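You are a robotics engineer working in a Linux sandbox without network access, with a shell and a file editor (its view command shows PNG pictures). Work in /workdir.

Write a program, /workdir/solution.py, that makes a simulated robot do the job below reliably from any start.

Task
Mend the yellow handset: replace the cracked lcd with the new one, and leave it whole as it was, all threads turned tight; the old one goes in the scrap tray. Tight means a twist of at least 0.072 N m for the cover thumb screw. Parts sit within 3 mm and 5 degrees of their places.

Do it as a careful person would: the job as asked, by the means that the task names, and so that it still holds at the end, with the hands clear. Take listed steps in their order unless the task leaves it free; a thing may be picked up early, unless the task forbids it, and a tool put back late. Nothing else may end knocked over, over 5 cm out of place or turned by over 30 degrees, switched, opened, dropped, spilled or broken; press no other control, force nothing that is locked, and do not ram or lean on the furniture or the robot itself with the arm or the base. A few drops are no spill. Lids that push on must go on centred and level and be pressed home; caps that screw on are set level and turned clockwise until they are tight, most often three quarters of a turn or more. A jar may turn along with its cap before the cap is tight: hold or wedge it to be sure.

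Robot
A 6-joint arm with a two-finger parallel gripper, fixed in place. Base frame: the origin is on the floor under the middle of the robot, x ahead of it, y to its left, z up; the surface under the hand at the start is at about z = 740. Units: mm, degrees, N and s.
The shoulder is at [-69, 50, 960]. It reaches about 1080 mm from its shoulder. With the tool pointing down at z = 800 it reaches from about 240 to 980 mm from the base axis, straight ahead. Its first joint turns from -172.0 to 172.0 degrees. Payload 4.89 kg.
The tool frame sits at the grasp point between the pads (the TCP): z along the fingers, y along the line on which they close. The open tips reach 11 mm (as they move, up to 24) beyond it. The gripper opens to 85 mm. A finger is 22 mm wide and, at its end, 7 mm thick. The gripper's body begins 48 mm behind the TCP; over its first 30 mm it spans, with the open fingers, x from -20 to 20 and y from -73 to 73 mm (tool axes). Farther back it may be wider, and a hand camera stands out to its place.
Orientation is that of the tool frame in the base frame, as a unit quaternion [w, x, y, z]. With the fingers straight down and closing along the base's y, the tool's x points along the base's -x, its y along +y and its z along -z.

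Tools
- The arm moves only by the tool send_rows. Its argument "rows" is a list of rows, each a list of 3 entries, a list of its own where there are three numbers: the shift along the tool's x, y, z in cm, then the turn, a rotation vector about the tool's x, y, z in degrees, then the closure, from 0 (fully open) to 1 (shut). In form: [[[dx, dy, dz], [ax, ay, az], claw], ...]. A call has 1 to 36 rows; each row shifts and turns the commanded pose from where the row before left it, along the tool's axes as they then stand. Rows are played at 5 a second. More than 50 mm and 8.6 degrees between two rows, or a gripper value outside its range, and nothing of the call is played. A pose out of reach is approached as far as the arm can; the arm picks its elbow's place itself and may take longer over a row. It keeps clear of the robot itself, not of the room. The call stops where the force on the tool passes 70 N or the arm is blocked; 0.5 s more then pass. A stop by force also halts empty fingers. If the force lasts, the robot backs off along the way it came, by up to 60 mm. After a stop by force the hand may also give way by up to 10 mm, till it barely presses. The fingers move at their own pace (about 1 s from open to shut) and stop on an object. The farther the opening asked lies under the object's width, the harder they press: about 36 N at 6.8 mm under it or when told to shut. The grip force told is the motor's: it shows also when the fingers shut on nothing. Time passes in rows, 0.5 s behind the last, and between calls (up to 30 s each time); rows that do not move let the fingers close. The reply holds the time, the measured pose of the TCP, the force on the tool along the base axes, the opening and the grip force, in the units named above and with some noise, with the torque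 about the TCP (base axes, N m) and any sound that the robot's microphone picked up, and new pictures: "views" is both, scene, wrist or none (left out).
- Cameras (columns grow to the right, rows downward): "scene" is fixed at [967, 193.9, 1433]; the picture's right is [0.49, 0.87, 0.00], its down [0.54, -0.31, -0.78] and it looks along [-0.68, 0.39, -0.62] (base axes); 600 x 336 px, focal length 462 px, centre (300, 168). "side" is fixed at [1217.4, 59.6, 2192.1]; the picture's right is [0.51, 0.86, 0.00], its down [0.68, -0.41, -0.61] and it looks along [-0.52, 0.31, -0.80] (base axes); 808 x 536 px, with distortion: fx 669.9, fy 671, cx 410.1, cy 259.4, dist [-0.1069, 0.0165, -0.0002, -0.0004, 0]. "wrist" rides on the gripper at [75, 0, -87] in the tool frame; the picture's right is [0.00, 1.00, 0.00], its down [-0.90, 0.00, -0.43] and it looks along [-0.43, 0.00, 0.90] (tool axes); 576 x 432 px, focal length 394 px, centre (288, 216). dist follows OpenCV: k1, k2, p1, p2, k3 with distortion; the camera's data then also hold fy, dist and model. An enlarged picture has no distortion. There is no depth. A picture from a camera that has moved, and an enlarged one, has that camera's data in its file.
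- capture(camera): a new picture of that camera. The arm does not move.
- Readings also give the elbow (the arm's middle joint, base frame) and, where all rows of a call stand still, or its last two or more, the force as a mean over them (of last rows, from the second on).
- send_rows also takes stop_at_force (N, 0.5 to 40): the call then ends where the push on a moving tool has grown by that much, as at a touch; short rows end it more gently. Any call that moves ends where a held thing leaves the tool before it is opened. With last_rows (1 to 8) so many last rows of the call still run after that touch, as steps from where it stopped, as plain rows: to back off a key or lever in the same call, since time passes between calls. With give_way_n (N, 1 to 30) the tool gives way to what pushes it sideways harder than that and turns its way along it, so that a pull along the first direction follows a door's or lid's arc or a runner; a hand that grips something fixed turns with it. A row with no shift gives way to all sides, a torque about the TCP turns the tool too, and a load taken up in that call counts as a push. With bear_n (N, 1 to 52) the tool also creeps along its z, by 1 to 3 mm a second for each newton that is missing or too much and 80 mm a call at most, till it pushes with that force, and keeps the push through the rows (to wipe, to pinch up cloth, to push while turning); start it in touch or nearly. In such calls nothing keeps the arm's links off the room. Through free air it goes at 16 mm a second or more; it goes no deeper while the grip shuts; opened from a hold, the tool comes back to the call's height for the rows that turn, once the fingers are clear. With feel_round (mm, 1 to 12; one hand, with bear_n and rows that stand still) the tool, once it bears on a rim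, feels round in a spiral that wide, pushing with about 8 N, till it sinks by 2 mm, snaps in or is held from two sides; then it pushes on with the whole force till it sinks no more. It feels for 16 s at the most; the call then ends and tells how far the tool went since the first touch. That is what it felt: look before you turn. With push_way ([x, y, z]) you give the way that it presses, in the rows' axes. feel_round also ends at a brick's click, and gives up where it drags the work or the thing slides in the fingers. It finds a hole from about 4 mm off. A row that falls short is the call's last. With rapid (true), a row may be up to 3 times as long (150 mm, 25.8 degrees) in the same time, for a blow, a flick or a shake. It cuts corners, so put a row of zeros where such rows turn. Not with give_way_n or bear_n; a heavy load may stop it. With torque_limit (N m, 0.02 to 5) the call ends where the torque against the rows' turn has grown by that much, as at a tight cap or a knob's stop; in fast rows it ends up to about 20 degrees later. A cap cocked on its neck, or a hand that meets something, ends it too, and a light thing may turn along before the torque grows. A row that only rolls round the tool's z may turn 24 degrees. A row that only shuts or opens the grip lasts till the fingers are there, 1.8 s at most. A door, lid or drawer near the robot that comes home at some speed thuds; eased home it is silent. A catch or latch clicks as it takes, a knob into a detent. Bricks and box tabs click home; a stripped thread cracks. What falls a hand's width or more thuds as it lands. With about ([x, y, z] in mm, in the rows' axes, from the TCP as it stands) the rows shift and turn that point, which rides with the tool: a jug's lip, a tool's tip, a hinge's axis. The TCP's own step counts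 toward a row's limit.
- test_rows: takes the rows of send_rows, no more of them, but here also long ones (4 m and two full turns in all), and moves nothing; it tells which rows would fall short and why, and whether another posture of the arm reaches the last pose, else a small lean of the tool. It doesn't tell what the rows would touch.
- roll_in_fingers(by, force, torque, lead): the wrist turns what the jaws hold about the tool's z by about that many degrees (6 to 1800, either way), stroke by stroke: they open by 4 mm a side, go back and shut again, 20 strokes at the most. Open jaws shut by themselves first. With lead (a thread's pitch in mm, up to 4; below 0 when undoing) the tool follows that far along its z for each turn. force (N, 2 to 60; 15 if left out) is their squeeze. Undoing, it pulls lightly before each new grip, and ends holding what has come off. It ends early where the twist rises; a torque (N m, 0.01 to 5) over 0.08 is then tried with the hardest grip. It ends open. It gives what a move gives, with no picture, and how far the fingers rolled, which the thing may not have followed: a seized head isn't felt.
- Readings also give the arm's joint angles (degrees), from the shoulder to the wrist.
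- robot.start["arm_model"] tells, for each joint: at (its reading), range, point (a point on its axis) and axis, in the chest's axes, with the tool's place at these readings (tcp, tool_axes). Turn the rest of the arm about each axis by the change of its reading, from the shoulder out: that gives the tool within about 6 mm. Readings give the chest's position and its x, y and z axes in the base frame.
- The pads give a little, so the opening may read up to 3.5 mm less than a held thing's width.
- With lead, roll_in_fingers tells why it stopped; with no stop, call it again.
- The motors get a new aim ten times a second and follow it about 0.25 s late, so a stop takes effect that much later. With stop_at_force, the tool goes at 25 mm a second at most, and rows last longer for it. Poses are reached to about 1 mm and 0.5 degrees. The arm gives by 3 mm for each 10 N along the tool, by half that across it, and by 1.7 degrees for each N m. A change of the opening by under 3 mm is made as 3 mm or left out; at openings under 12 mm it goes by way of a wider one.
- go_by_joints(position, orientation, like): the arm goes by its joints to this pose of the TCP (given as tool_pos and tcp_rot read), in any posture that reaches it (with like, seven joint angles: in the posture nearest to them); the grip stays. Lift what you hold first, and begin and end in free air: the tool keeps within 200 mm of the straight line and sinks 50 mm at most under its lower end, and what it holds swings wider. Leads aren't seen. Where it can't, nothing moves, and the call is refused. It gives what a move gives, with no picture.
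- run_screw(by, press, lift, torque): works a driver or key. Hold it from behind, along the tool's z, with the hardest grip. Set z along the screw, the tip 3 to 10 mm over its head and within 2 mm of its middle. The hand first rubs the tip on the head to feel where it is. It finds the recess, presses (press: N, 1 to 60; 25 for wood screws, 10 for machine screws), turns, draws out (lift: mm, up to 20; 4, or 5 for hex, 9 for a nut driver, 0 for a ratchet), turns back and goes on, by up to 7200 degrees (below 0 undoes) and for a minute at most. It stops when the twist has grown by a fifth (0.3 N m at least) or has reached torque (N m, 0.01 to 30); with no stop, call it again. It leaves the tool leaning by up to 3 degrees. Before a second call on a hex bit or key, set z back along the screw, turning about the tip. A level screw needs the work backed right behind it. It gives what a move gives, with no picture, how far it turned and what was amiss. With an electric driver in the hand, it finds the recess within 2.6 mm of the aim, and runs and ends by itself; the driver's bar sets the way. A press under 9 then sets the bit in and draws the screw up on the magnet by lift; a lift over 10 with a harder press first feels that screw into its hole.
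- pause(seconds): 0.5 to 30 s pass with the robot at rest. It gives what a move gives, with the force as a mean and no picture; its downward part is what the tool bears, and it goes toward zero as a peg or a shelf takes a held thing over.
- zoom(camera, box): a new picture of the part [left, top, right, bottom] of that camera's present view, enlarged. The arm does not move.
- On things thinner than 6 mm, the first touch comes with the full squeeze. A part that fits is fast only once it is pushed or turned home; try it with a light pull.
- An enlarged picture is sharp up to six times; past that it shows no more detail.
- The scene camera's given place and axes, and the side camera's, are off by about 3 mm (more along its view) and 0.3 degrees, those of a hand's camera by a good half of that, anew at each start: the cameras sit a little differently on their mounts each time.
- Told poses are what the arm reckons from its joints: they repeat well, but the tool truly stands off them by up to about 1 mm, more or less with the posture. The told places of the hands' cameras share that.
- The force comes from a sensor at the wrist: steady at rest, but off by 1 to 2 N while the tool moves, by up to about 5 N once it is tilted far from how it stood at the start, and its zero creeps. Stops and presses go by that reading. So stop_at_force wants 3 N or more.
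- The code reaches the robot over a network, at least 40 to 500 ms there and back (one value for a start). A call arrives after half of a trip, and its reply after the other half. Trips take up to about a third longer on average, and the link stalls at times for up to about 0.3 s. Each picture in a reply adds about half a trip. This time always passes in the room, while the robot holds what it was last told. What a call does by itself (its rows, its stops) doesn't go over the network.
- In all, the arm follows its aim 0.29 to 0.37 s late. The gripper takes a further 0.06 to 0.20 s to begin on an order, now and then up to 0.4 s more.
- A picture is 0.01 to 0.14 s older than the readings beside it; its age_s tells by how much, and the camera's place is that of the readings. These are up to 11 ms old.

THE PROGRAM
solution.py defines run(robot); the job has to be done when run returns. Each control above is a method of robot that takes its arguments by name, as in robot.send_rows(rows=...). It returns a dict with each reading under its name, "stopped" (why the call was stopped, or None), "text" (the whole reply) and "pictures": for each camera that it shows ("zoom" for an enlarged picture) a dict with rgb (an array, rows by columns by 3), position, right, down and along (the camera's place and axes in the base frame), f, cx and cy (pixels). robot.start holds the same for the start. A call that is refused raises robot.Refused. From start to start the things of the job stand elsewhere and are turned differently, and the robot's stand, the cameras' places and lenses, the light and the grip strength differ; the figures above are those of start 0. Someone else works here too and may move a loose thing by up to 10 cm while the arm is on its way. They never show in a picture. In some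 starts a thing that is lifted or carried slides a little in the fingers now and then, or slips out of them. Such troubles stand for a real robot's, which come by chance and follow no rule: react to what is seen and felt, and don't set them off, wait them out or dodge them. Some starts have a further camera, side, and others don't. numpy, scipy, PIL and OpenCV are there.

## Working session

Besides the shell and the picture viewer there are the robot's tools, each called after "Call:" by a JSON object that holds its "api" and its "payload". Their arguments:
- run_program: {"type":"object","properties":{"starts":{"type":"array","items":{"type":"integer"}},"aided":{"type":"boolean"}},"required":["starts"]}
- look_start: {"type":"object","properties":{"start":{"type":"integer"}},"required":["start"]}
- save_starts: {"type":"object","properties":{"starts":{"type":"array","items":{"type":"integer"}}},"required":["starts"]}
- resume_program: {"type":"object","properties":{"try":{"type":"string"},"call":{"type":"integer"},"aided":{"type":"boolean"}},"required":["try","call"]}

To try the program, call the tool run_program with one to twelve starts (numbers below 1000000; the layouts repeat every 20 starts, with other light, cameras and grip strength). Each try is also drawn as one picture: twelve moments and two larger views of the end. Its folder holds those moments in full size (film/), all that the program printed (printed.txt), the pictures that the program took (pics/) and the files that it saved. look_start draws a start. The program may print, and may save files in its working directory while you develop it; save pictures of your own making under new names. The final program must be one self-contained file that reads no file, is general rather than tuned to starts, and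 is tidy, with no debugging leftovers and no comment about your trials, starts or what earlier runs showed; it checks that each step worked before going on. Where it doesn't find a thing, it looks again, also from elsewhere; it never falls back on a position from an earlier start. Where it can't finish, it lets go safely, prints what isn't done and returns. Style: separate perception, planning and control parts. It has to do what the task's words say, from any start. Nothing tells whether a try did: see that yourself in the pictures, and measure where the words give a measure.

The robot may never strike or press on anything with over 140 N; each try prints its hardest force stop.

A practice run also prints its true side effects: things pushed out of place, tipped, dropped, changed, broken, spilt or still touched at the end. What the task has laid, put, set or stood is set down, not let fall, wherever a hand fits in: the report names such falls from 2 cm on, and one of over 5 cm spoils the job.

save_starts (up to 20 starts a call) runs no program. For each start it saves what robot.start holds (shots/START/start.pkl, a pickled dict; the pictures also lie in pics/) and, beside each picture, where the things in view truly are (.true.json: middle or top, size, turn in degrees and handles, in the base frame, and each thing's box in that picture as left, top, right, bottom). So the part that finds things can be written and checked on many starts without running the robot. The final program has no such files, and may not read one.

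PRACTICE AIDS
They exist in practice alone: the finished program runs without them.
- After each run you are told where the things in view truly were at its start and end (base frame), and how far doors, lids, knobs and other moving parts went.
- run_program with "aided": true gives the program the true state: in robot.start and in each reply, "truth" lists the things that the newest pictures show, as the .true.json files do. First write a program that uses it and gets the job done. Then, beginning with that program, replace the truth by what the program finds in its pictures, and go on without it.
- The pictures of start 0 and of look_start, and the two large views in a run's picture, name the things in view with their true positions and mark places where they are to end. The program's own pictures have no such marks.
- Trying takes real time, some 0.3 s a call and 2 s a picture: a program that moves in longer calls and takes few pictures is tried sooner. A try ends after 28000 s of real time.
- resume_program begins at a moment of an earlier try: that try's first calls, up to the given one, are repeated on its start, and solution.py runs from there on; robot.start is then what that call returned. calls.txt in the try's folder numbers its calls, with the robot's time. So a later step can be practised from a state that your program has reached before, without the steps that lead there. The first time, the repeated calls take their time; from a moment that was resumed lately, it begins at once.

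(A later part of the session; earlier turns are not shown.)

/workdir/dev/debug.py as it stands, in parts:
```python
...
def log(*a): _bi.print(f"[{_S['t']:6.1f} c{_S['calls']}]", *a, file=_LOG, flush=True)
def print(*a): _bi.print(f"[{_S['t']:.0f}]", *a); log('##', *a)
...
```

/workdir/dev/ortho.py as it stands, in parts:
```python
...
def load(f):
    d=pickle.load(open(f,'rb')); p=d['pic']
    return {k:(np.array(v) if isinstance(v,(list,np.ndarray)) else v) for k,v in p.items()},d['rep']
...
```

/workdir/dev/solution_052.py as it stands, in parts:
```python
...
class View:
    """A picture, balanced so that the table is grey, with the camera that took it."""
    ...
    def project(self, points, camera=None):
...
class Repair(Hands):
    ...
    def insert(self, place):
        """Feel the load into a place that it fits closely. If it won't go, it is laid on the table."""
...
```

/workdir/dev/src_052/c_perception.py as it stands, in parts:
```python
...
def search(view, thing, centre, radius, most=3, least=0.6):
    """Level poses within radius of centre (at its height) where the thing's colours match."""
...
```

```bash
cd /workdir && cat > dev/rl.py <<'P'
import sys,re,glob,numpy as np
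for d in sorted(glob.glob(f'/workdir/runs/{sys.argv[1]}_start*')):
    if len(sys.argv)>2 and d.split('start')[1] not in sys.argv[2:]: continue
    L=open(d+'/log.txt').read().split('\n'); out=[]; T=None; on=False; lastT=None
    for l in L:
        if 'INJECT' in l: on=True; out.append('\n   INJ')
        m=re.search(r'< locate scrap tray \[(.*?)\] y(\S+)',l)
        if m:
            T=np.array(m.group(1).split(),float); a=np.radians(float(m.group(2)))
        if not on: continue
        m=re.search(r'< locate (.*?LCD) \[(.*?)\] y(\S+) t(\S+),(\S+)',l)
        if m and T is not None:
            p=np.array(m.group(2).split(),float)-T; x,y=p[0]*np.cos(a)+p[1]*np.sin(a),p[1]*np.cos(a)-p[0]*np.sin(a)
            tt=re.search(r'truth .* t(\d+)',l)
            out.append(f" ({x:.0f},{y:.0f},{p[2]:.0f} t{np.hypot(float(m.group(4)),float(m.group(5))):.0f}/{tt and tt.group(1)}{' UP' if 'upturned' in m.group(1) else ''})")
        if '< plan_flattening' in l: out.append(' FL')
        if '< plan_shove' in l: out.append(' SH'+('top' if 'True' in l else 'beh'))
        if '> pick ' in l: out.append(' P')
        if 'RESULT' in l: out.append(' => '+l.split('RESULT')[1]); on=False
        if '##' in l and 'injected' not in l:
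            w=l.split('## ')[1]
            out.append(' '+next((k for s,k in (('did not get hold','h'),('met something','m'),('slid into','S'),('laid flat','f'),('not in the tray','N'),('slipped','SLIP'),('caught','c'),('no longer','n'),('mended',' OK')) if s in w),f'[{w[:90]}]'))
    print(d.split('start')[1],''.join(out)[:1700])
P
python dev/rl.py 053
```

```text
100 
   INJ (25,15,5 t1/0) =>  [25. 14. -6.] 0 [590.0, 670.0, 752.0] 0.0
   INJ (-20,18,4 t1/0) =>  [-20.  18.  -6.] 0 [533.0, 640.0, 752.0] 0.0
   INJ (26,2,4 t1/0) =>  [-26.  -2.  -6.] 0 [552.0, 627.0, 752.0] 0.0
   INJ (7,24,15 t24/24) SHtop (9,25,15 t26/27) SHtop (6,1,5 t1/0) =>  [10. 18. -6.] 0 [571.0, 616.0, 752.0] 0.0
   INJ (28,-15,5 t1/0) =>  [-28.  15.  -6.] 0 [571.0, 616.0, 752.0] 0.0
   INJ (-5,-17,4 t1/0) =>  [ -5. -17.  -6.] 0 [758.0, 535.0, 752.0] 0.0
   INJ (0,22,5 t1/0) =>  [  0. -21.  -6.] 0 [758.0, 535.0, 752.0] 0.0
101 
   INJ (-28,49,24 t5/0) P (-0,1,5 t1/0) =>  [ 0.  1. -6.] 0 [640.0, 670.0, 752.0] 0.0
   INJ (-29,-6,5 t0/0) =>  [-28.  -6.  -6.] 0 [640.0, 670.0, 752.0] 0.0
   INJ (13,-26,15 t25/25) SHtop (12,-26,15 t26/25) SHtop (1,0,5 t1/0) =>  [-12.  20.  -6.] 0 [652.0, 649.0, 752.0] 0.0
   INJ (-1,9,5 t0/0) =>  [-2. 10. -6.] 0 [652.0, 649.0, 752.0] 0.0
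   INJ (-27,-22,5 t0/0) =>  [-27. -22.  -6.] 0 [652.0, 649.0, 752.0] 0.0
102 
   INJ (-21,-18,0 t0/0) =>  [-23. -18.  -6.] 0 [640.0, 670.0, 752.0] 0.0
   INJ (-11,-25,4 t1/0) =>  [-11. -24.  -6.] 0 [691.0, 714.0, 752.0] 0.0
103 
   INJ (-26,10,5 t0/0) =>  [ 11. -26.  -6.] 0 [325.0, 693.0, 752.0] -45.0
   INJ (17,-22,5 t1/0) =>  [ 4. 28. -6.] 0 [317.0, 714.0, 752.0] -45.0
   INJ (-34,-13,15 t27/27) SHtop (-35,-13,15 t27/27) SHtop (-34,-13,15 t26/26) SHtop (-28,-14,5 t2/0) =>  [28. -8. -6.] 0 [316.0, 644.0, 752.0] -45.0
   INJ (23,-19,4 t0/0) =>  [-3. 30. -6.] 0 [314.0, 645.0, 752.0] -45.0
   INJ (22,-19,4 t1/0) =>  [-1. 29. -6.] 0 [314.0, 645.0, 752.0] -45.0
   INJ (25,1,5 t2/0) =>  [-18.  17.  -6.] 0 [314.0, 644.0, 752.0] -46.0
   INJ (-13,24,16 t21/21) P h (-10,24,17 t22/21) P (0,0,5 t1/0) =>  [ 0.  0. -6.] 0 [303.0, 642.0, 752.0] -46.0
104 
   INJ (40,-32,25 t1/0) P n (40,-32,24 t2/0) P n (-40,31,25 t2/0) P n (40,-31,25 t1/0) SHtop S (-41,31,25 t1/0) P n (-41,31,24 t2/0) P n (-41,31,25 t2/0) P n (-41,31,25 t2/0) SHtop S (-42,32,24 t1/0) P (1,0,5 t0/0) =>  [-1. -1. -6.] 0 [687.0, 631.0, 752.0] 1.0
   INJ (-36,5,16 t29/28 UP) P (0,0,5 t0/0) =>  [ 0.  0. -6.] 0 [687.0, 631.0, 752.0] 0.0
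   INJ (-18,-19,5 t1/0) =>  [-17. -20.  -6.] 0 [685.0, 631.0, 752.0] 0.0
105 
   INJ (13,17,5 t1/0) =>  [14. 17. -6.] 0 [640.0, 620.0, 752.0] 0.0
   INJ (17,7,4 t2/0) =>  [17.  7. -6.] 0 [615.0, 589.0, 752.0] 0.0
   INJ (-21,24,5 t1/0) =>  [ 21. -25.  -6.] 0 [615.0, 589.0, 752.0] 0.0
   INJ (-27,-19,5 t1/0) =>  [-26. -19.  -6.] 0 [549.0, 670.0, 752.0] 0.0
   INJ (-22,-23,5 t0/0) =>  [22. 24. -6.] 0 [557.0, 668.0, 752.0] 1.0
   INJ (43,33,25 t0/0) P (1,-1,5 t1/0) =>  [ 1. -1. -6.] 0 [525.0, 634.0, 752.0] 1.0
   INJ (-47,36,25 t0/0) P (0,-0,5 t1/0) =>  [ 1. -1. -6.] 0 [525.0, 634.0, 752.0] 1.0
106 
   INJ (-24,-4,0 t0/0) =>  [-26.  -4.  -6.] 0 [690.0, 670.0, 752.0] 0.0
   INJ (-25,-22,5 t1/0) =>  [-26. -23.  -6.] 0 [690.0, 670.0, 752.0] 0.0
107 
   INJ (26,2,4 t1/0) =>  [26.  2. -6.] 0 [440.0, 720.0, 752.0] 0.0
   INJ (-18,-20,5 t1/0) =>  [-18. -20.  -6.] 0 [440.0, 720.0, 752.0] 0.0
108 
   INJ (48,-37,25 t2/0) P n (-48,36,25 t3/0) P n (-48,37,25 t2/0) P n (-48,37,25 t2/0) SHtop S (-51,37,24 t2/0) P n (-51,37,24 t1/0) P n (-51,36,25 t3/0) P n (-51,36,25 t2/0) SHtop S (-52,37,25 t2/0) P n (-52,37,25 t1/0) P n (-52,38,25 t1/0) P n (-52,37,25 t6/0) SHtop S (57,-39,25 t18/19) P (-1,-0,5 t0/0) =>  [-1.  0. -6.] 0 [706.0, 615.0, 752.0] 4.0
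   INJ (24,-13,5 t1/0) =>  [ 25. -11.  -6.] 0 [706.0, 615.0, 752.0] 4.0
   INJ (-54,1,25 t1/0) P (0,-0,5 t1/0) =>  [ 0. -1. -6.] 0 [613.0, 657.0, 752.0] 4.0
   INJ (-43,75,56 t25/27 UP) P n (-323,-135,41 t0/27) P n (-326,-134,47 t1/27) P n (-245,-134,40 t3/27 UP) SHtop S (-265,-135,30 t1/27 UP) P n (-265,-135,30 t1/27 UP) P n (-265,-125,18 t4/27 UP) SHtop S (-266,-136,28 t3/27 UP) P n (-265,-126,18 t3/27 UP) SHtop S (-266,-136,29 t1/27 UP) P n (-266,-137,30 t1/27 UP) P n (-265,-126,20 t6/27 UP) SHtop S (-264,-126,17 t1/27 UP) SHtop S (-266,-136,29 t4/27 UP) P n [Not done, from scrapping the old LCD on: it went wrong again and again.]
109 
   INJ (23,10,0 t0/0) =>  [-5. 27. -6.] 0 [497.0, 454.0, 752.0] 79.0
   INJ (16,-22,5 t1/0) =>  [25. 12. -6.] 0 [500.0, 433.0, 752.0] 79.0
   INJ (-23,12,4 t1/0) =>  [-17. -20.  -6.] 0 [471.0, 416.0, 752.0] 79.0
   INJ (-31,-17,14 t27/25) SHtop (-27,-18,5 t2/0) =>  [ 13. -29.  -6.] 0 [503.0, 457.0, 752.0] 79.0
   INJ (-27,-22,4 t0/0) =>  [ 17. -31.  -6.] 0 [470.0, 543.0, 752.0] 79.0
   INJ (-28,14,15 t25/24) SHtop (-27,14,15 t27/26) SHtop (-24,13,4 t1/0) =>  [-17. -21.  -6.] 0 [440.0, 606.0, 752.0] 80.0
   INJ (-36,-19,16 t29/28) P (0,-1,4 t0/0) =>  [ 0.  0. -6.] 0 [461.0, 630.0, 752.0] 79.0
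110 
   INJ (-24,2,4 t1/0) =>  [-24.   2.  -6.] 0 [589.0, 669.0, 752.0] 0.0
   INJ (2,26,4 t0/0) =>  [ 2. 25. -6.] 0 [589.0, 669.0, 752.0] 0.0
   INJ (-39,-29,24 t3/0) P (2,-1,0 t0/0) =>  [ 0. -1. -6.] 0 [578.0, 613.0, 752.0] 0.0
   INJ (19,32,16 t32/31) SHtop (20,30,4 t1/0) =>  [19. 27. -6.] 0 [577.0, 616.0, 752.0] 0.0
   INJ (21,6,0 t0/0) =>  [18.  7. -6.] 0 [567.0, 602.0, 752.0] 0.0
   INJ (24,-0,0 t0/0) =>  [-27.  -1.  -6.] 0 [539.0, 596.0, 752.0] 0.0
   INJ (-1,-24,4 t0/0) =>  [  0. -24.  -6.] 0 [561.0, 598.0, 752.0] 0.0
111 
   INJ (26,-7,4 t2/0) =>  [26. -7. -6.] 0 [690.0, 620.0, 752.0] 0.0
   INJ (-19,17,4 t1/0) =>  [-20.  17.  -6.] 0 [670.0, 625.0, 752.0] 0.0
   INJ (20,-8,4 t1/0) =>  [20. -8. -6.] 0 [708.0, 593.0, 752.0] 0.0
   INJ (-2,-16,5 t1/0) =>  [ -2. -16.  -6.] 0 [708.0, 593.0, 752.0] 0.0
   INJ (-8,-29,16 t24/24) P (0,-1,4 t1/0) =>  [ 0.  0. -6.] 0 [708.0, 593.0, 752.0] 0.0
   INJ (-5,-28,17 t22/23) P (0,1,5 t0/0) =>  [ 0.  1. -6.] 0 [708.0, 593.0, 752.0] 0.0
   INJ (26,13,4 t1/0) =>  [-26. -12.  -6.] 0 [708.0, 593.0, 752.0] 0.0
```

```bash
cd /workdir && awk '/INJECT/{n++} n==1' runs/053_start104/log.txt | grep -v "send_rows" | cut -c1-190 | head -60; echo; awk '/INJECT/{n++} n==4' runs/053_start108/log.txt | grep -v "send_rows" | cut -c1-170 | grep -v "fit scrap" | head -70
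```

```text
[ 559.7 c228] === INJECT rim [ 41. -32.]
[ 561.6 c229] === STATE c229 step 7
[ 561.6 c229] > make_safe
[ 561.6 c229] > let_go
[ 564.7 c231] > scrap_old_lcd
[ 564.7 c231] > locate scrap tray
[ 568.0 c233]   view v047 wrist
[ 570.8 c235]   view v048 wrist
[ 570.8 c235]       fit scrap tray ['v047', 'v048'] [539.93 619.65 739.61] y-0.20 t-0.0,-0.0 sup 0.81 seen 0.71
[ 570.8 c235] < locate scrap tray [539.93 619.65 739.61] y-0.20 t-0.0,-0.0 truth [540.0, 620.0, 752.0] y0.0 t0
[ 570.8 c235] > locate old LCD
[ 574.1 c237]   view v049 wrist
[ 578.6 c239]   view v050 wrist
[ 578.6 c239]       fit old LCD ['v049', 'v050'] [579.84 585.84 745.11] y18.16 t-4.5,-8.4 sup 0.28 seen 0.70
[ 584.1 c241]   view v051 wrist
[ 586.9 c243]   view v052 wrist
[ 586.9 c243]       fit old LCD ['v051', 'v052'] [605.87 562.15 747.2 ] y92.68 t28.6,28.6 sup 0.13 seen 0.78
[ 586.9 c243]       fit old LCD ['v051', 'v052'] [599.56 563.   743.55] y116.83 t-17.2,10.6 sup 0.17 seen 0.59
[ 586.9 c243]       fit old LCD ['v051', 'v052'] [606.11 561.89 746.77] y92.55 t28.2,29.7 sup 0.13 seen 0.78
[ 586.9 c243]       fit old LCD ['v051', 'v052'] [599.57 563.02 743.69] y116.97 t-17.2,10.9 sup 0.17 seen 0.59
[ 586.9 c243]       fit old LCD ['v051', 'v052'] [600.76 573.1  770.64] y86.67 t35.4,32.4 sup 0.20 seen 0.77
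[ 586.9 c243]       fit old LCD ['v051', 'v052'] [602.69 573.41 769.64] y112.96 t-13.0,26.2 sup 0.18 seen 0.73
[ 586.9 c243]       fit old LCD ['v051', 'v052'] [606.76 575.24 767.1 ] y121.79 t-23.3,14.6 sup 0.24 seen 0.69
[ 586.9 c243]       fit old LCD ['v051', 'v052'] [603.66 571.66 757.34] y109.02 t-7.4,-0.6 sup 0.17 seen 0.70
[ 586.9 c243]       fit old LCD ['v051', 'v052'] [602.45 581.09 775.45] y104.00 t0.3,-4.9 sup 0.16 seen 0.66
[ 586.9 c243]       fit old LCD ['v051', 'v052'] [608.22 578.68 773.1 ] y120.03 t-25.6,12.7 sup 0.26 seen 0.59
[ 586.9 c243]       fit old LCD ['v051', 'v052'] [608.38 594.46 780.47] y154.73 t4.3,-8.1 sup 0.08 seen 0.59
[ 586.9 c243]       fit old LCD ['v051', 'v052'] [608.3  578.79 773.31] y120.14 t-25.7,12.8 sup 0.23 seen 0.59
[ 586.9 c243]       fit old LCD ['v051', 'v052'] [605.87 562.15 747.2 ] y92.68 t28.6,28.6 sup 0.13 seen 0.78
[ 586.9 c243]       fit old LCD ['v051', 'v052'] [598.5  562.1  740.77] y86.55 t36.5,-0.5 sup 0.09 seen 0.59
[ 586.9 c243]       fit old LCD ['v051', 'v052'] [599.43 563.64 746.3 ] y73.68 t-38.5,0.3 sup 0.14 seen 0.59
[ 586.9 c243]       fit old LCD ['v051', 'v052'] [591.71 572.78 765.34] y68.65 t51.0,12.9 sup 0.14 seen 0.55
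[ 586.9 c243]       fit old LCD ['v051', 'v052'] [605.03 559.53 731.85] y76.45 t-36.6,-8.3 sup 0.10 seen 0.59
[ 586.9 c243]       fit old LCD ['v051', 'v052'] [606.82 560.34 743.51] y86.59 t17.8,47.9 sup 0.14 seen 0.59
[ 586.9 c243]       fit old LCD ['v051', 'v052'] [600.18 565.78 731.09] y86.99 t14.7,-29.4 sup 0.08 seen 0.70
[ 586.9 c243]       fit old LCD ['v051', 'v052'] [599.56 563.   743.55] y116.83 t-17.2,10.6 sup 0.17 seen 0.59
[ 586.9 c243]       fit old LCD ['v051', 'v052'] [594.95 555.1  728.64] y114.78 t-11.9,9.2 sup 0.17 seen 0.59
[ 586.9 c243]       fit old LCD ['v051', 'v052'] [599.58 563.03 743.62] y116.90 t-17.2,10.7 sup 0.17 seen 0.59
[ 586.9 c243]       fit old LCD ['v051', 'v052'] [594.54 559.8  745.79] y82.29 t55.4,38.1 sup 0.14 seen 0.78
[ 586.9 c243]       fit old LCD ['v051', 'v052'] [604.41 562.73 748.94] y145.68 t-45.2,36.9 sup 0.06 seen 0.78
[ 586.9 c243]       fit old LCD ['v051', 'v052'] [599.56 563.01 743.69] y116.96 t-17.2,11.0 sup 0.17 seen 0.59
[ 586.9 c243]       fit old LCD ['v051', 'v052'] [597.49 561.13 728.17] y111.87 t-5.0,-33.7 sup 0.08 seen 0.59
[ 586.9 c243]       fit old LCD ['v051', 'v052'] [606.11 561.89 746.77] y92.55 t28.2,29.7 sup 0.13 seen 0.78
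[ 586.9 c243]       fit old LCD ['v051', 'v052'] [605.93 562.13 747.21] y92.51 t28.5,29.2 sup 0.13 seen 0.78
[ 586.9 c243]       fit old LCD ['v051', 'v052'] [607.25 575.41 770.7 ] y132.08 t-38.6,33.0 sup 0.19 seen 0.78
[ 586.9 c243]       fit old LCD ['v051', 'v052'] [601.07 572.44 769.25] y86.88 t34.9,32.4 sup 0.19 seen 0.77
[ 586.9 c243]       fit old LCD ['v051', 'v052'] [616.3  559.79 731.83] y126.14 t-29.6,13.5 sup 0.13 seen 0.59
[ 586.9 c243]       fit old LCD ['v051', 'v052'] [612.63 549.09 718.7 ] y100.93 t16.5,24.5 sup 0.12 seen 0.89
[ 586.9 c243]       fit old LCD ['v051', 'v052'] [609.44 568.59 748.04] y113.90 t1.0,-25.1 sup 0.01 seen 0.70
[ 586.9 c243]       fit old LCD ['v051', 'v052'] [599.57 563.02 743.69] y116.97 t-17.2,10.9 sup 0.17 seen 0.59
[ 586.9 c243]       fit old LCD ['v051', 'v052'] [599.59 568.76 755.74] y111.06 t-2.3,6.2 sup 0.13 seen 0.66
[ 586.9 c243]       fit old LCD ['v051', 'v052'] [606.3  574.89 766.35] y120.16 t-23.5,13.4 sup 0.25 seen 0.59
[ 586.9 c243]       fit old LCD ['v051', 'v052'] [599.95 571.66 769.12] y66.47 t54.2,52.1 sup 0.18 seen 0.78
[ 586.9 c243]       fit old LCD ['v051', 'v052'] [605.56 570.66 748.41] y135.90 t-46.5,2.6 sup 0.08 seen 0.59
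[ 586.9 c243]       fit old LCD ['v051', 'v052'] [599.95 564.28 745.27] y131.21 t-9.6,32.0 sup 0.12 seen 0.69
[ 586.9 c243]       fit old LCD ['v051', 'v052'] [600.92 574.63 765.25] y108.56 t3.0,-1.1 sup 0.18 seen 0.66
[ 586.9 c243]       fit old LCD ['v051', 'v052'] [600.76 573.1  770.64] y86.67 t35.4,32.4 sup 0.20 seen 0.77
[ 586.9 c243]       fit old LCD ['v051', 'v052'] [600.8  573.06 770.48] y87.06 t35.6,31.8 sup 0.20 seen 0.77
[ 586.9 c243]       fit old LCD ['v051', 'v052'] [602.58 564.92 752.8 ] y99.62 t-27.9,26.2 sup 0.07 seen 0.75
[ 586.9 c243]       fit old LCD ['v051', 'v052'] [592.5  574.34 768.63] y74.21 t49.7,10.8 sup 0.17 seen 0.55

[1888.3 c676] === INJECT rim [-50.  16.]
[1889.5 c677] === STATE c677 step 7
[1889.5 c677] > make_safe
[1889.5 c677] > let_go
[1891.9 c679] > scrap_old_lcd
[1891.9 c679] > locate scrap tray
[1895.2 c681]   view v215 wrist
[1897.8 c683]   view v216 wrist
[1897.8 c683] < locate scrap tray [612.51 657.21 739.83] y4.33 t-0.0,0.0 truth [613.0, 657.0, 752.0] y4.0 t0
[1897.8 c683] > locate old LCD
[1900.8 c685]   view v217 wrist
[1903.5 c687]   view v218 wrist
[1903.5 c687]       fit old LCD ['v217', 'v218'] [559.83 664.37 738.3 ] y30.69 t6.5,-13.0 sup 0.12 seen 0.89
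[1906.7 c689]   view v219 wrist
[1909.2 c691]   view v220 wrist
[1909.2 c691]       fit old LCD ['v219', 'v220'] [556.94 599.88 736.55] y49.35 t-6.2,21.1 sup 0.16 seen 0.70
[1909.2 c691]       fit old LCD ['v219', 'v220'] [554.47 596.99 743.18] y49.08 t8.0,17.3 sup 0.12 seen 0.59
[1909.2 c691]       fit old LCD ['v219', 'v220'] [557.72 591.68 751.72] y58.13 t0.1,35.7 sup 0.11 seen 0.59
[1909.2 c691]       fit old LCD ['v219', 'v220'] [545.35 598.49 740.8 ] y34.28 t4.5,5.4 sup 0.07 seen 0.70
[1909.2 c691]       fit old LCD ['v219', 'v220'] [551.34 595.16 741.73] y37.81 t-19.0,7.6 sup 0.13 seen 0.59
[1909.2 c691]       fit old LCD ['v219', 'v220'] [552.33 596.29 746.61] y48.69 t2.4,15.8 sup 0.13 seen 0.70
[1909.2 c691]       fit old LCD ['v219', 'v220'] [556.27 588.05 758.37] y60.71 t-11.4,30.3 sup 0.12 seen 0.70
[1909.2 c691]       fit old LCD ['v219', 'v220'] [545.39 592.5  760.32] y46.92 t2.5,21.1 sup 0.08 seen 0.59
[1909.2 c691]       fit old LCD ['v219', 'v220'] [547.6  579.53 773.86] y38.32 t-6.8,12.8 sup 0.08 seen 0.70
[1909.2 c691]       fit old LCD ['v219', 'v220'] [540.91 591.94 757.15] y39.24 t8.3,14.1 sup 0.08 seen 0.59
[1909.2 c691]       fit old LCD ['v219', 'v220'] [559.28 577.46 773.7 ] y72.06 t-10.4,37.2 sup 0.10 seen 0.59
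[1909.2 c691]       fit old LCD ['v219', 'v220'] [533.76 574.08 781.74] y44.37 t-11.6,3.8 sup 0.08 seen 0.70
[1909.2 c691]       fit old LCD ['v219', 'v220'] [556.94 599.88 736.55] y49.35 t-6.2,21.1 sup 0.16 seen 0.70
[1909.2 c691]       fit old LCD ['v219', 'v220'] [556.13 594.64 744.34] y56.34 t20.6,16.7 sup 0.15 seen 0.70
[1909.2 c691]       fit old LCD ['v219', 'v220'] [555.03 594.49 746.84] y51.89 t-15.4,22.1 sup 0.12 seen 0.70
[1909.2 c691]       fit old LCD ['v219', 'v220'] [555.96 596.67 742.06] y56.20 t46.9,16.8 sup 0.14 seen 0.59
[1909.2 c691]       fit old LCD ['v219', 'v220'] [555.9  593.79 740.98] y32.62 t-60.6,-17.1 sup 0.13 seen 0.59
[1909.2 c691]       fit old LCD ['v219', 'v220'] [548.96 592.95 744.34] y54.66 t-14.6,29.3 sup 0.12 seen 0.70
[1909.2 c691]       fit old LCD ['v219', 'v220'] [555.51 598.94 737.92] y48.25 t0.3,5.3 sup 0.15 seen 0.70
[1909.2 c691]       fit old LCD ['v219', 'v220'] [554.47 596.99 743.18] y49.08 t8.0,17.3 sup 0.12 seen 0.59
[1909.2 c691]       fit old LCD ['v219', 'v220'] [552.01 600.45 745.81] y41.93 t14.7,29.0 sup 0.13 seen 0.70
[1909.2 c691]       fit old LCD ['v219', 'v220'] [554.73 597.74 740.96] y47.55 t-17.1,15.1 sup 0.14 seen 0.59
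[1909.2 c691]       fit old LCD ['v219', 'v220'] [545.8 601.8 746.1] y31.81 t34.5,16.4 sup 0.13 seen 0.59
[1909.2 c691]       fit old LCD ['v219', 'v220'] [551.65 595.09 747.29] y41.51 t-53.9,0.1 sup 0.15 seen 0.59
[1909.2 c691]       fit old LCD ['v219', 'v220'] [546.31 592.64 744.8 ] y49.48 t0.9,21.0 sup 0.07 seen 0.70
[1909.2 c691]       fit old LCD ['v219', 'v220'] [555.04 600.66 737.52] y54.77 t22.9,9.6 sup 0.12 seen 0.70
[1909.2 c691]       fit old LCD ['v219', 'v220'] [557.72 591.68 751.72] y58.13 t0.1,35.7 sup 0.11 seen 0.59
[1909.2 c691]       fit old LCD ['v219', 'v220'] [556.29 593.78 746.15] y54.37 t24.2,22.7 sup 0.14 seen 0.59
[1909.2 c691]       fit old LCD ['v219', 'v220'] [553.65 588.4  746.36] y52.99 t-23.2,8.8 sup 0.09 seen 0.59
[1909.2 c691]       fit old LCD ['v219', 'v220'] [556.11 590.7  751.69] y50.41 t37.4,27.3 sup 0.09 seen 0.59
[1909.2 c691]       fit old LCD ['v219', 'v220'] [554.89 584.36 747.26] y50.62 t-51.2,3.7 sup 0.10 seen 0.59
[1909.2 c691]       fit old LCD ['v219', 'v220'] [550.31 592.88 746.1 ] y55.03 t-12.9,33.7 sup 0.13 seen 0.70
[1909.2 c691]       fit old LCD ['v219', 'v220'] [555.2  589.42 752.6 ] y53.87 t2.6,13.3 sup 0.12 seen 0.59
[1909.2 c691]       fit old LCD ['v219', 'v220'] [545.35 598.49 740.8 ] y34.28 t4.5,5.4 sup 0.07 seen 0.70
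[1909.2 c691]       fit old LCD ['v219', 'v220'] [545.41 602.12 741.1 ] y29.93 t19.9,14.4 sup 0.08 seen 0.70
[1909.2 c691]       fit old LCD ['v219', 'v220'] [551.33 596.53 749.67] y44.71 t-9.6,26.1 sup 0.12 seen 0.70
[1909.2 c691]       fit old LCD ['v219', 'v220'] [543.45 599.55 747.38] y33.63 t34.8,10.9 sup 0.11 seen 0.59
[1909.2 c691]       fit old LCD ['v219', 'v220'] [542.86 593.86 757.6 ] y38.54 t-47.8,16.5 sup 0.10 seen 0.59
[1909.2 c691]       fit old LCD ['v219', 'v220'] [542.8  595.97 747.79] y36.70 t1.2,24.4 sup 0.08 seen 0.70
[1909.2 c691]       fit old LCD ['v219', 'v220'] [539.48 598.16 764.77] y18.95 t-14.6,20.1 sup 0.11 seen 0.59
[1909.2 c691]       fit old LCD ['v219', 'v220'] [551.34 595.16 741.73] y37.81 t-19.0,7.6 sup 0.13 seen 0.59
[1909.2 c691]       fit old LCD ['v219', 'v220'] [544.14 585.19 763.22] y42.72 t36.5,-15.0 sup 0.07 seen 0.89
[1909.2 c691]       fit old LCD ['v219', 'v220'] [553.81 582.39 749.2 ] y43.45 t-25.8,-15.0 sup 0.10 seen 0.69
[1909.2 c691]       fit old LCD ['v219', 'v220'] [550.99 580.63 767.  ] y47.77 t52.3,19.8 sup 0.11 seen 0.59
[1909.2 c691]       fit old LCD ['v219', 'v220'] [559.25 582.8  747.09] y61.01 t-42.2,4.6 sup 0.13 seen 0.59
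[1909.2 c691]       fit old LCD ['v219', 'v220'] [550.1  585.38 749.92] y36.50 t6.2,27.7 sup 0.10 seen 0.70
[1909.2 c691]       fit old LCD ['v219', 'v220'] [554.35 593.91 747.93] y37.53 t-13.0,-20.3 sup 0.12 seen 0.89
[1909.2 c691]       fit old LCD ['v219', 'v220'] [552.33 596.29 746.61] y48.69 t2.4,15.8 sup 0.13 seen 0.70
[1909.2 c691]       fit old LCD ['v219', 'v220'] [552.3  599.49 744.43] y46.11 t9.8,23.2 sup 0.14 seen 0.59
[1909.2 c691]       fit old LCD ['v219', 'v220'] [549.45 594.15 753.86] y53.03 t-37.2,9.5 sup 0.12 seen 0.59
[1909.2 c691]       fit old LCD ['v219', 'v220'] [542.24 596.39 751.46] y51.93 t47.5,-4.4 sup 0.11 seen 0.59
[1909.2 c691]       fit old LCD ['v219', 'v220'] [547.07 587.94 762.01] y47.38 t-48.3,0.5 sup 0.10 seen 0.59
[1909.2 c691]       fit old LCD ['v219', 'v220'] [547.28 593.46 749.46] y48.86 t0.8,29.6 sup 0.07 seen 0.59
[1909.2 c691]       fit old LCD ['v219', 'v220'] [547.74 593.89 755.14] y61.74 t8.2,-32.6 sup 0.09 seen 0.89
[1909.2 c691]       fit old LCD ['v219', 'v220'] [556.27 588.05 758.37] y60.71 t-11.4,30.3 sup 0.12 seen 0.70
```

```bash
cd /workdir && awk '/INJECT/{n++} n==1' runs/053_start104/log.txt | grep -v "send_rows" | awk '/fit /{ if ($0 ~ /sup 0\.[6-9]|sup 1\./ || prev ~ /view/) print; prev=$0; next} {print; prev=$0}' | cut -c1-170 | sed -n 10,62p; echo; awk '/INJECT/{n++} n==4' runs/053_start108/log.txt | grep -v "send_rows" | awk '/fit /{ if ($0 ~ /sup 0\.[6-9]|sup 1\./ || prev ~ /view/) print; prev=$0; next} {print; prev=$0}' | cut -c1-150 | grep -v "fit scrap" | grep -v "  view " | head -50; grep -n "stopped\|force" runs/053_start108/log.txt | grep -v stop_at_force | cut -c1-250 | head
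```

```text
[ 570.8 c235] < locate scrap tray [539.93 619.65 739.61] y-0.20 t-0.0,-0.0 truth [540.0, 620.0, 752.0] y0.0 t0
[ 570.8 c235] > locate old LCD
[ 574.1 c237]   view v049 wrist
[ 578.6 c239]   view v050 wrist
[ 578.6 c239]       fit old LCD ['v049', 'v050'] [579.84 585.84 745.11] y18.16 t-4.5,-8.4 sup 0.28 seen 0.70
[ 584.1 c241]   view v051 wrist
[ 586.9 c243]   view v052 wrist
[ 586.9 c243]       fit old LCD ['v051', 'v052'] [605.87 562.15 747.2 ] y92.68 t28.6,28.6 sup 0.13 seen 0.78
[ 597.2 c245]   view v053 wrist
[ 601.7 c247]   view v054 wrist
[ 601.7 c247]       fit old LCD ['v053', 'v054'] [613.65 599.92 763.98] y-160.84 t-1.1,0.3 sup 0.41 seen 0.59
[ 609.8 c249]   view v055 wrist
[ 612.6 c251]   view v056 wrist
[ 612.6 c251]       fit old LCD ['v055', 'v056'] [583.69 581.88 749.43] y112.72 t-18.3,24.1 sup 0.18 seen 0.70
[ 612.6 c251]       fit old LCD ['v055', 'v056'] [579.86 587.79 764.48] y19.56 t1.1,-0.3 sup 0.62 seen 0.62
[ 612.6 c251]       fit old LCD ['v055', 'v056'] [579.87 587.8  764.48] y19.60 t1.1,-0.2 sup 0.62 seen 0.62
[ 612.6 c251]       fit old LCD ['v055', 'v056'] [579.87 587.8  764.47] y19.57 t1.1,-0.3 sup 0.62 seen 0.62
[ 612.6 c251]       fit old LCD ['v055', 'v056'] [579.86 587.79 764.48] y19.56 t1.1,-0.3 sup 0.62 seen 0.62
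[ 612.6 c251]       fit old LCD ['v055', 'v056'] [579.85 587.77 764.5 ] y19.62 t1.0,-0.1 sup 0.63 seen 0.62
[ 612.6 c251]       fit old LCD ['v055', 'v056'] [579.85 587.77 764.51] y19.62 t1.0,-0.1 sup 0.63 seen 0.62
[ 612.6 c251]       fit old LCD ['v055', 'v056'] [579.87 587.8  764.48] y19.60 t1.1,-0.2 sup 0.62 seen 0.62
[ 612.6 c251]       fit old LCD ['v055', 'v056'] [579.86 587.79 764.47] y19.56 t1.1,-0.3 sup 0.62 seen 0.62
[ 612.6 c251]       fit old LCD ['v055', 'v056'] [579.87 587.79 764.47] y19.58 t1.1,-0.2 sup 0.62 seen 0.62
[ 612.6 c251]       fit old LCD ['v055', 'v056'] [579.87 587.81 764.45] y19.56 t1.2,-0.4 sup 0.62 seen 0.62
[ 612.6 c251]       fit old LCD ['v055', 'v056'] [579.87 587.8  764.47] y19.57 t1.1,-0.3 sup 0.62 seen 0.62
[ 612.6 c251]       fit old LCD ['v055', 'v056'] [579.85 587.77 764.52] y19.65 t1.0,0.0 sup 0.63 seen 0.62
[ 612.6 c251]       fit old LCD ['v055', 'v056'] [579.86 587.79 764.47] y19.54 t1.1,-0.3 sup 0.63 seen 0.62
[ 612.6 c251]       fit old LCD ['v055', 'v056'] [579.87 587.79 764.48] y19.57 t1.1,-0.3 sup 0.62 seen 0.62
[ 612.6 c251]       fit scrap tray ['v055', 'v056'] [540.06 619.24 739.61] y-0.06 t-0.0,0.0 sup 0.73 seen 0.41
[ 612.6 c251]       fit scrap tray ['v055', 'v056'] [540.06 619.25 739.61] y-0.06 t-0.0,0.0 sup 0.73 seen 0.41
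[ 612.6 c251]       fit scrap tray ['v055', 'v056'] [540.06 619.26 739.61] y-0.07 t-0.0,0.0 sup 0.73 seen 0.41
[ 612.6 c251]       fit scrap tray ['v055', 'v056'] [540.06 619.25 739.61] y-0.06 t-0.0,0.0 sup 0.73 seen 0.41
[ 612.6 c251]       fit scrap tray ['v055', 'v056'] [540.06 619.26 739.61] y-0.07 t-0.0,0.0 sup 0.73 seen 0.41
[ 612.6 c251] < locate old LCD [579.85 587.77 764.5 ] y19.62 t1.0,-0.1 truth [580.0, 588.0, 766.0] y19.0 t0
[ 612.6 c251] > plan_grip old LCD [579.85 587.77 764.5 ] y19.62 t1.0,-0.1 -0.0747191012443608 False
[ 612.6 c251] < plan_grip Grip([ 0.    0.   23.44] y-0.00 t0.0,-0.0 w40 o51) truth [580.0, 588.0, 766.0] y19.0 t0
[ 612.6 c251] > pick old LCD Grip([ 0.    0.   23.44] y-0.00 t0.0,-0.0 w40 o51)
[ 635.1 c252] > confirm old LCD
[ 636.1 c253]   view v057 wrist
[ 636.1 c253]       fit old LCD ['v057'] [580.05 588.13 764.51] y19.22 t1.0,-0.0 sup 0.51 seen 0.81
[ 636.1 c253] ## While scrap: the old LCD is no longer where it was.
[ 636.1 c253] === STATE c253 step 7
[ 636.1 c253] > make_safe
[ 636.1 c253] > let_go
[ 639.2 c255] > scrap_old_lcd
[ 639.2 c255] > locate scrap tray
[ 642.5 c257]   view v058 wrist
[ 645.3 c259]   view v059 wrist
[ 645.3 c259]       fit scrap tray ['v058', 'v059'] [540.19 619.62 739.62] y-0.21 t-0.0,0.0 sup 0.80 seen 0.71
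[ 645.3 c259] < locate scrap tray [540.19 619.62 739.62] y-0.21 t-0.0,0.0 truth [540.0, 620.0, 752.0] y0.0 t0
[ 645.3 c259] > locate old LCD
[ 648.4 c261]   view v060 wrist
[ 651.2 c263]   view v061 wrist

[1888.3 c676] === INJECT rim [-50.  16.]
[1889.5 c677] === STATE c677 step 7
[1889.5 c677] > make_safe
[1889.5 c677] > let_go
[1891.9 c679] > scrap_old_lcd
[1891.9 c679] > locate scrap tray
[1897.8 c683] < locate scrap tray [612.51 657.21 739.83] y4.33 t-0.0,0.0 truth [613.0, 657.0, 752.0] y4.0 t0
[1897.8 c683] > locate old LCD
[1903.5 c687]       fit old LCD ['v217', 'v218'] [559.83 664.37 738.3 ] y30.69 t6.5,-13.0 sup 0.12 seen 0.89
[1909.2 c691]       fit old LCD ['v219', 'v220'] [556.94 599.88 736.55] y49.35 t-6.2,21.1 sup 0.16 seen 0.70
[1922.5 c695]       fit old LCD ['v221', 'v222'] [556.24 671.53 761.43] y4.54 t6.3,6.1 sup 0.23 seen 0.81
[1937.1 c699]       fit old LCD ['v223', 'v224'] [537.88 707.14 738.28] y-20.40 t1.4,4.0 sup 0.12 seen 0.70
[1951.7 c703]       fit old LCD ['v225', 'v226'] [552.7  597.37 747.17] y43.52 t8.8,24.2 sup 0.13 seen 0.70
[1963.6 c707]       fit upturned LCD ['v227', 'v228'] [550.78 665.37 751.65] y23.09 t18.4,-20.0 sup 0.19 seen 0.87
[1971.2 c711]       fit upturned LCD ['v229', 'v230'] [566.16 698.98 745.11] y98.93 t-0.8,12.8 sup 0.17 seen 0.63
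[1992.0 c715]       fit upturned LCD ['v231', 'v232'] [570.46 724.23 739.01] y5.07 t-2.4,-1.8 sup 0.39 seen 0.76
[1992.0 c715]       fit upturned LCD ['v231', 'v232'] [572.25 726.96 753.19] y95.01 t-1.1,-33.2 sup 0.60 seen 0.43
[2012.2 c719]       fit upturned LCD ['v233', 'v234'] [577.42 755.61 738.1 ] y-100.31 t9.4,-4.8 sup 0.33 seen 0.63
[2028.9 c723]       fit upturned LCD ['v235', 'v236'] [559.88 762.41 754.38] y96.38 t29.4,-27.8 sup 0.34 seen 0.73
[2028.9 c723]       fit upturned LCD ['v235', 'v236'] [563.96 728.95 795.4 ] y-168.08 t10.5,-22.5 sup 0.64 seen 0.50
[2028.9 c723]       fit upturned LCD ['v235', 'v236'] [567.05 734.02 784.99] y-164.85 t8.8,-27.3 sup 0.64 seen 0.50
[2028.9 c723] < locate upturned LCD [563.96 728.95 795.4 ] y-168.08 t10.5,-22.5 truth [578.0, 673.0, 757.0] y7.0 t27
[2028.9 c723] > plan_grip upturned LCD [563.96 728.95 795.4 ] y-168.08 t10.5,-22.5 0.12556667608660366 False
[2028.9 c723] < plan_grip Grip([ 0.   10.85 18.8 ] y90.00 t0.0,30.0 w47 o58) 
[2028.9 c723] > pick upturned LCD Grip([ 0.   10.85 18.8 ] y90.00 t0.0,30.0 w47 o58)
[2065.5 c724] > confirm upturned LCD
[2066.4 c725]       fit upturned LCD ['v237'] [563.67 730.19 795.17] y-166.47 t9.8,-22.8 sup 0.11 seen 1.00
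[2066.4 c725] ## While scrap: the upturned LCD is no longer where it was.
[2066.4 c725] === STATE c725 step 7
[2066.4 c725] > make_safe
[2066.4 c725] > let_go
[2069.1 c727] > scrap_old_lcd
[2069.1 c727] > locate scrap tray
[2077.0 c731] < locate scrap tray [612.61 657.26 739.82] y4.42 t-0.0,0.0 truth [613.0, 657.0, 752.0] y4.0 t0
[2077.0 c731] > locate old LCD
[2083.3 c735]       fit old LCD ['v240', 'v241'] [569.9  730.   797.08] y-167.89 t-5.1,-45.6 sup 0.22 seen 0.70
[2090.4 c739]       fit old LCD ['v242', 'v243'] [562.65 673.29 752.53] y8.49 t18.3,-24.2 sup 0.13 seen 0.78
[2103.3 c743]       fit old LCD ['v244', 'v245'] [619.19 735.7  766.76] y168.56 t23.9,22.5 sup 0.20 seen 0.78
[2117.4 c747]       fit old LCD ['v246', 'v247'] [664.95 721.49 753.32] y-107.44 t19.1,-4.3 sup 0.08 seen 0.81
[2130.9 c751]       fit old LCD ['v248', 'v249'] [557.41 672.35 758.2 ] y3.58 t11.6,-8.6 sup 0.15 seen 0.59
[2143.9 c755]       fit upturned LCD ['v250', 'v251'] [554.94 725.64 805.96] y-176.93 t20.6,-9.9 sup 0.64 seen 0.50
[2153.0 c759]       fit upturned LCD ['v252', 'v253'] [570.44 816.16 738.39] y1.34 t9.6,17.0 sup 0.17 seen 0.63
[2171.8 c763]       fit upturned LCD ['v254', 'v255'] [562.7  778.54 740.72] y160.40 t7.3,10.2 sup 0.23 seen 0.62
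[2202.2 c767]       fit upturned LCD ['v256', 'v257'] [456.7  806.85 738.57] y17.90 t4.5,-1.0 sup 0.03 seen 0.50
[2225.1 c773]       fit old LCD ['v259', 'v260'] [239.13 364.33 743.66] y85.29 t-13.4,9.7 sup 0.17 seen 0.70
[2236.1 c777]       fit old LCD ['v261', 'v262'] [237.   373.93 737.58] y96.70 t25.2,-7.8 sup 0.10 seen 0.69
[2247.2 c781]       fit old LCD ['v263', 'v264'] [273.88 493.17 734.92] y-23.85 t23.0,-0.5 sup 0.10 seen 0.91
[2261.9 c785]       fit old LCD ['v265', 'v266'] [241.66 366.49 747.09] y95.65 t-23.1,8.7 sup 0.20 seen 0.59
[2275.7 c789]       fit old LCD ['v267', 'v268'] [255.58 385.73 740.92] y-178.08 t1.6,2.6 sup 0.53 seen 0.70
[2283.4 c793]       fit old LCD ['v269', 'v270'] [241.23 365.77 745.81] y93.05 t-8.2,9.5 sup 0.14 seen 0.89
16150:[3734.6 c1265] p=[369.9 523.7 786.5] e=[-24.2 -25.4   0.9] -0.5     send_rows36 {'bear_n': 5} j6=0.2 F=[-2.3, -3.0, 2.9] Tz=-0.07 gap=8.8 ff=0.7 stops so far: 1, the hardest at 76 N stopped in row 32: the force on the tool passed its limit at 7
```

```bash
cd /workdir && python - <<'P'
import pickle, numpy as np, cv2, sys
sys.path.insert(0,'/workdir')
import importlib.util
spec=importlib.util.spec_from_file_location('s','/workdir/dev/solution_052.py'); s=importlib.util.module_from_spec(spec); spec.loader.exec_module(s)
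tiles=[]
for run,names,pt in (('053_start104',['v049','v055','v056','v057'],(580,588,766)),('053_start108',['v217','v218','v227','v228'],(578,673,757))):
    row=[]
    for n in names:
        d=pickle.load(open(f'runs/{run}/{n}.pkl','rb'))
        v=s.View(d['pic'],d['pose'],d['tint'])
        c=v.project(np.array([pt],float))[0].astype(int)
        im=cv2.copyMakeBorder(np.array(d['pic']['rgb']),100,100,100,100,0)
        t=im[c[1]+10:c[1]+190,c[0]+10:c[0]+190]
        row.append(cv2.resize(t,(360,360),interpolation=cv2.INTER_CUBIC))
    tiles.append(np.hstack(row))
cv2.imwrite('dev/a.png',np.vstack(tiles)[...,::-1])
P
```

```text
Traceback (most recent call last):
  File "<stdin>", line 4, in <module>
  File "/workdir/dev/solution_052.py", line 165, in <module>
    @dataclass(frozen=True, eq=False)
     ~~~~~~~~~^^^^^^^^^^^^^^^^^^^^^^^
AttributeError: 'NoneType' object has no attribute '__dict__'. Did you mean: '__dir__'?
```

View /workdir/dev/a.png

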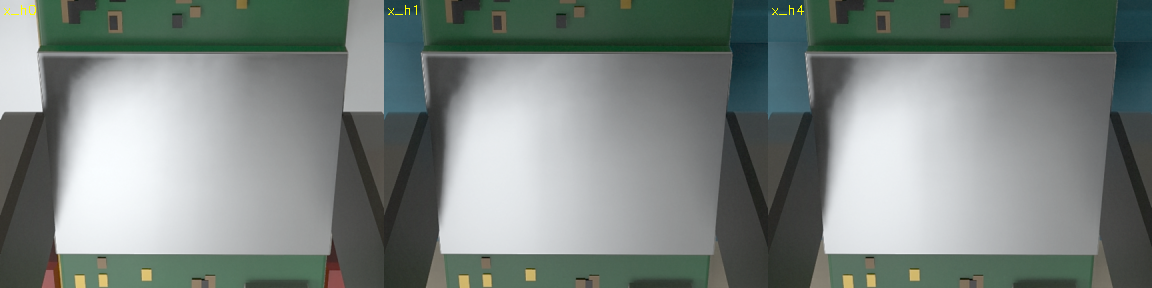

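```bash
cd /workdir && python - <<'P'
import pickle, numpy as np, cv2, sys
sys.path.insert(0,'/workdir/dev')
import solution_052 as s
tiles=[]
for run,names,pt in (('053_start104',['v049','v055','v056','v057'],(580,588,766)),('053_start108',['v217','v218','v227','v228'],(578,673,757))):
    row=[]
    for n in names:
        d=pickle.load(open(f'runs/{run}/{n}.pkl','rb'))
        v=s.View(d['pic'],d['pose'],d['tint'])
        c=v.project(np.array([pt],float))[0].astype(int)
        im=cv2.copyMakeBorder(np.array(d['pic']['rgb']),100,100,100,100,0)
        t=im[c[1]+10:c[1]+190,c[0]+10:c[0]+190]
        row.append(cv2.resize(t,(360,360),interpolation=cv2.INTER_CUBIC))
    tiles.append(np.hstack(row))
cv2.imwrite('dev/a.png',np.vstack(tiles)[...,::-1])
P
```

```text
(no output)
```

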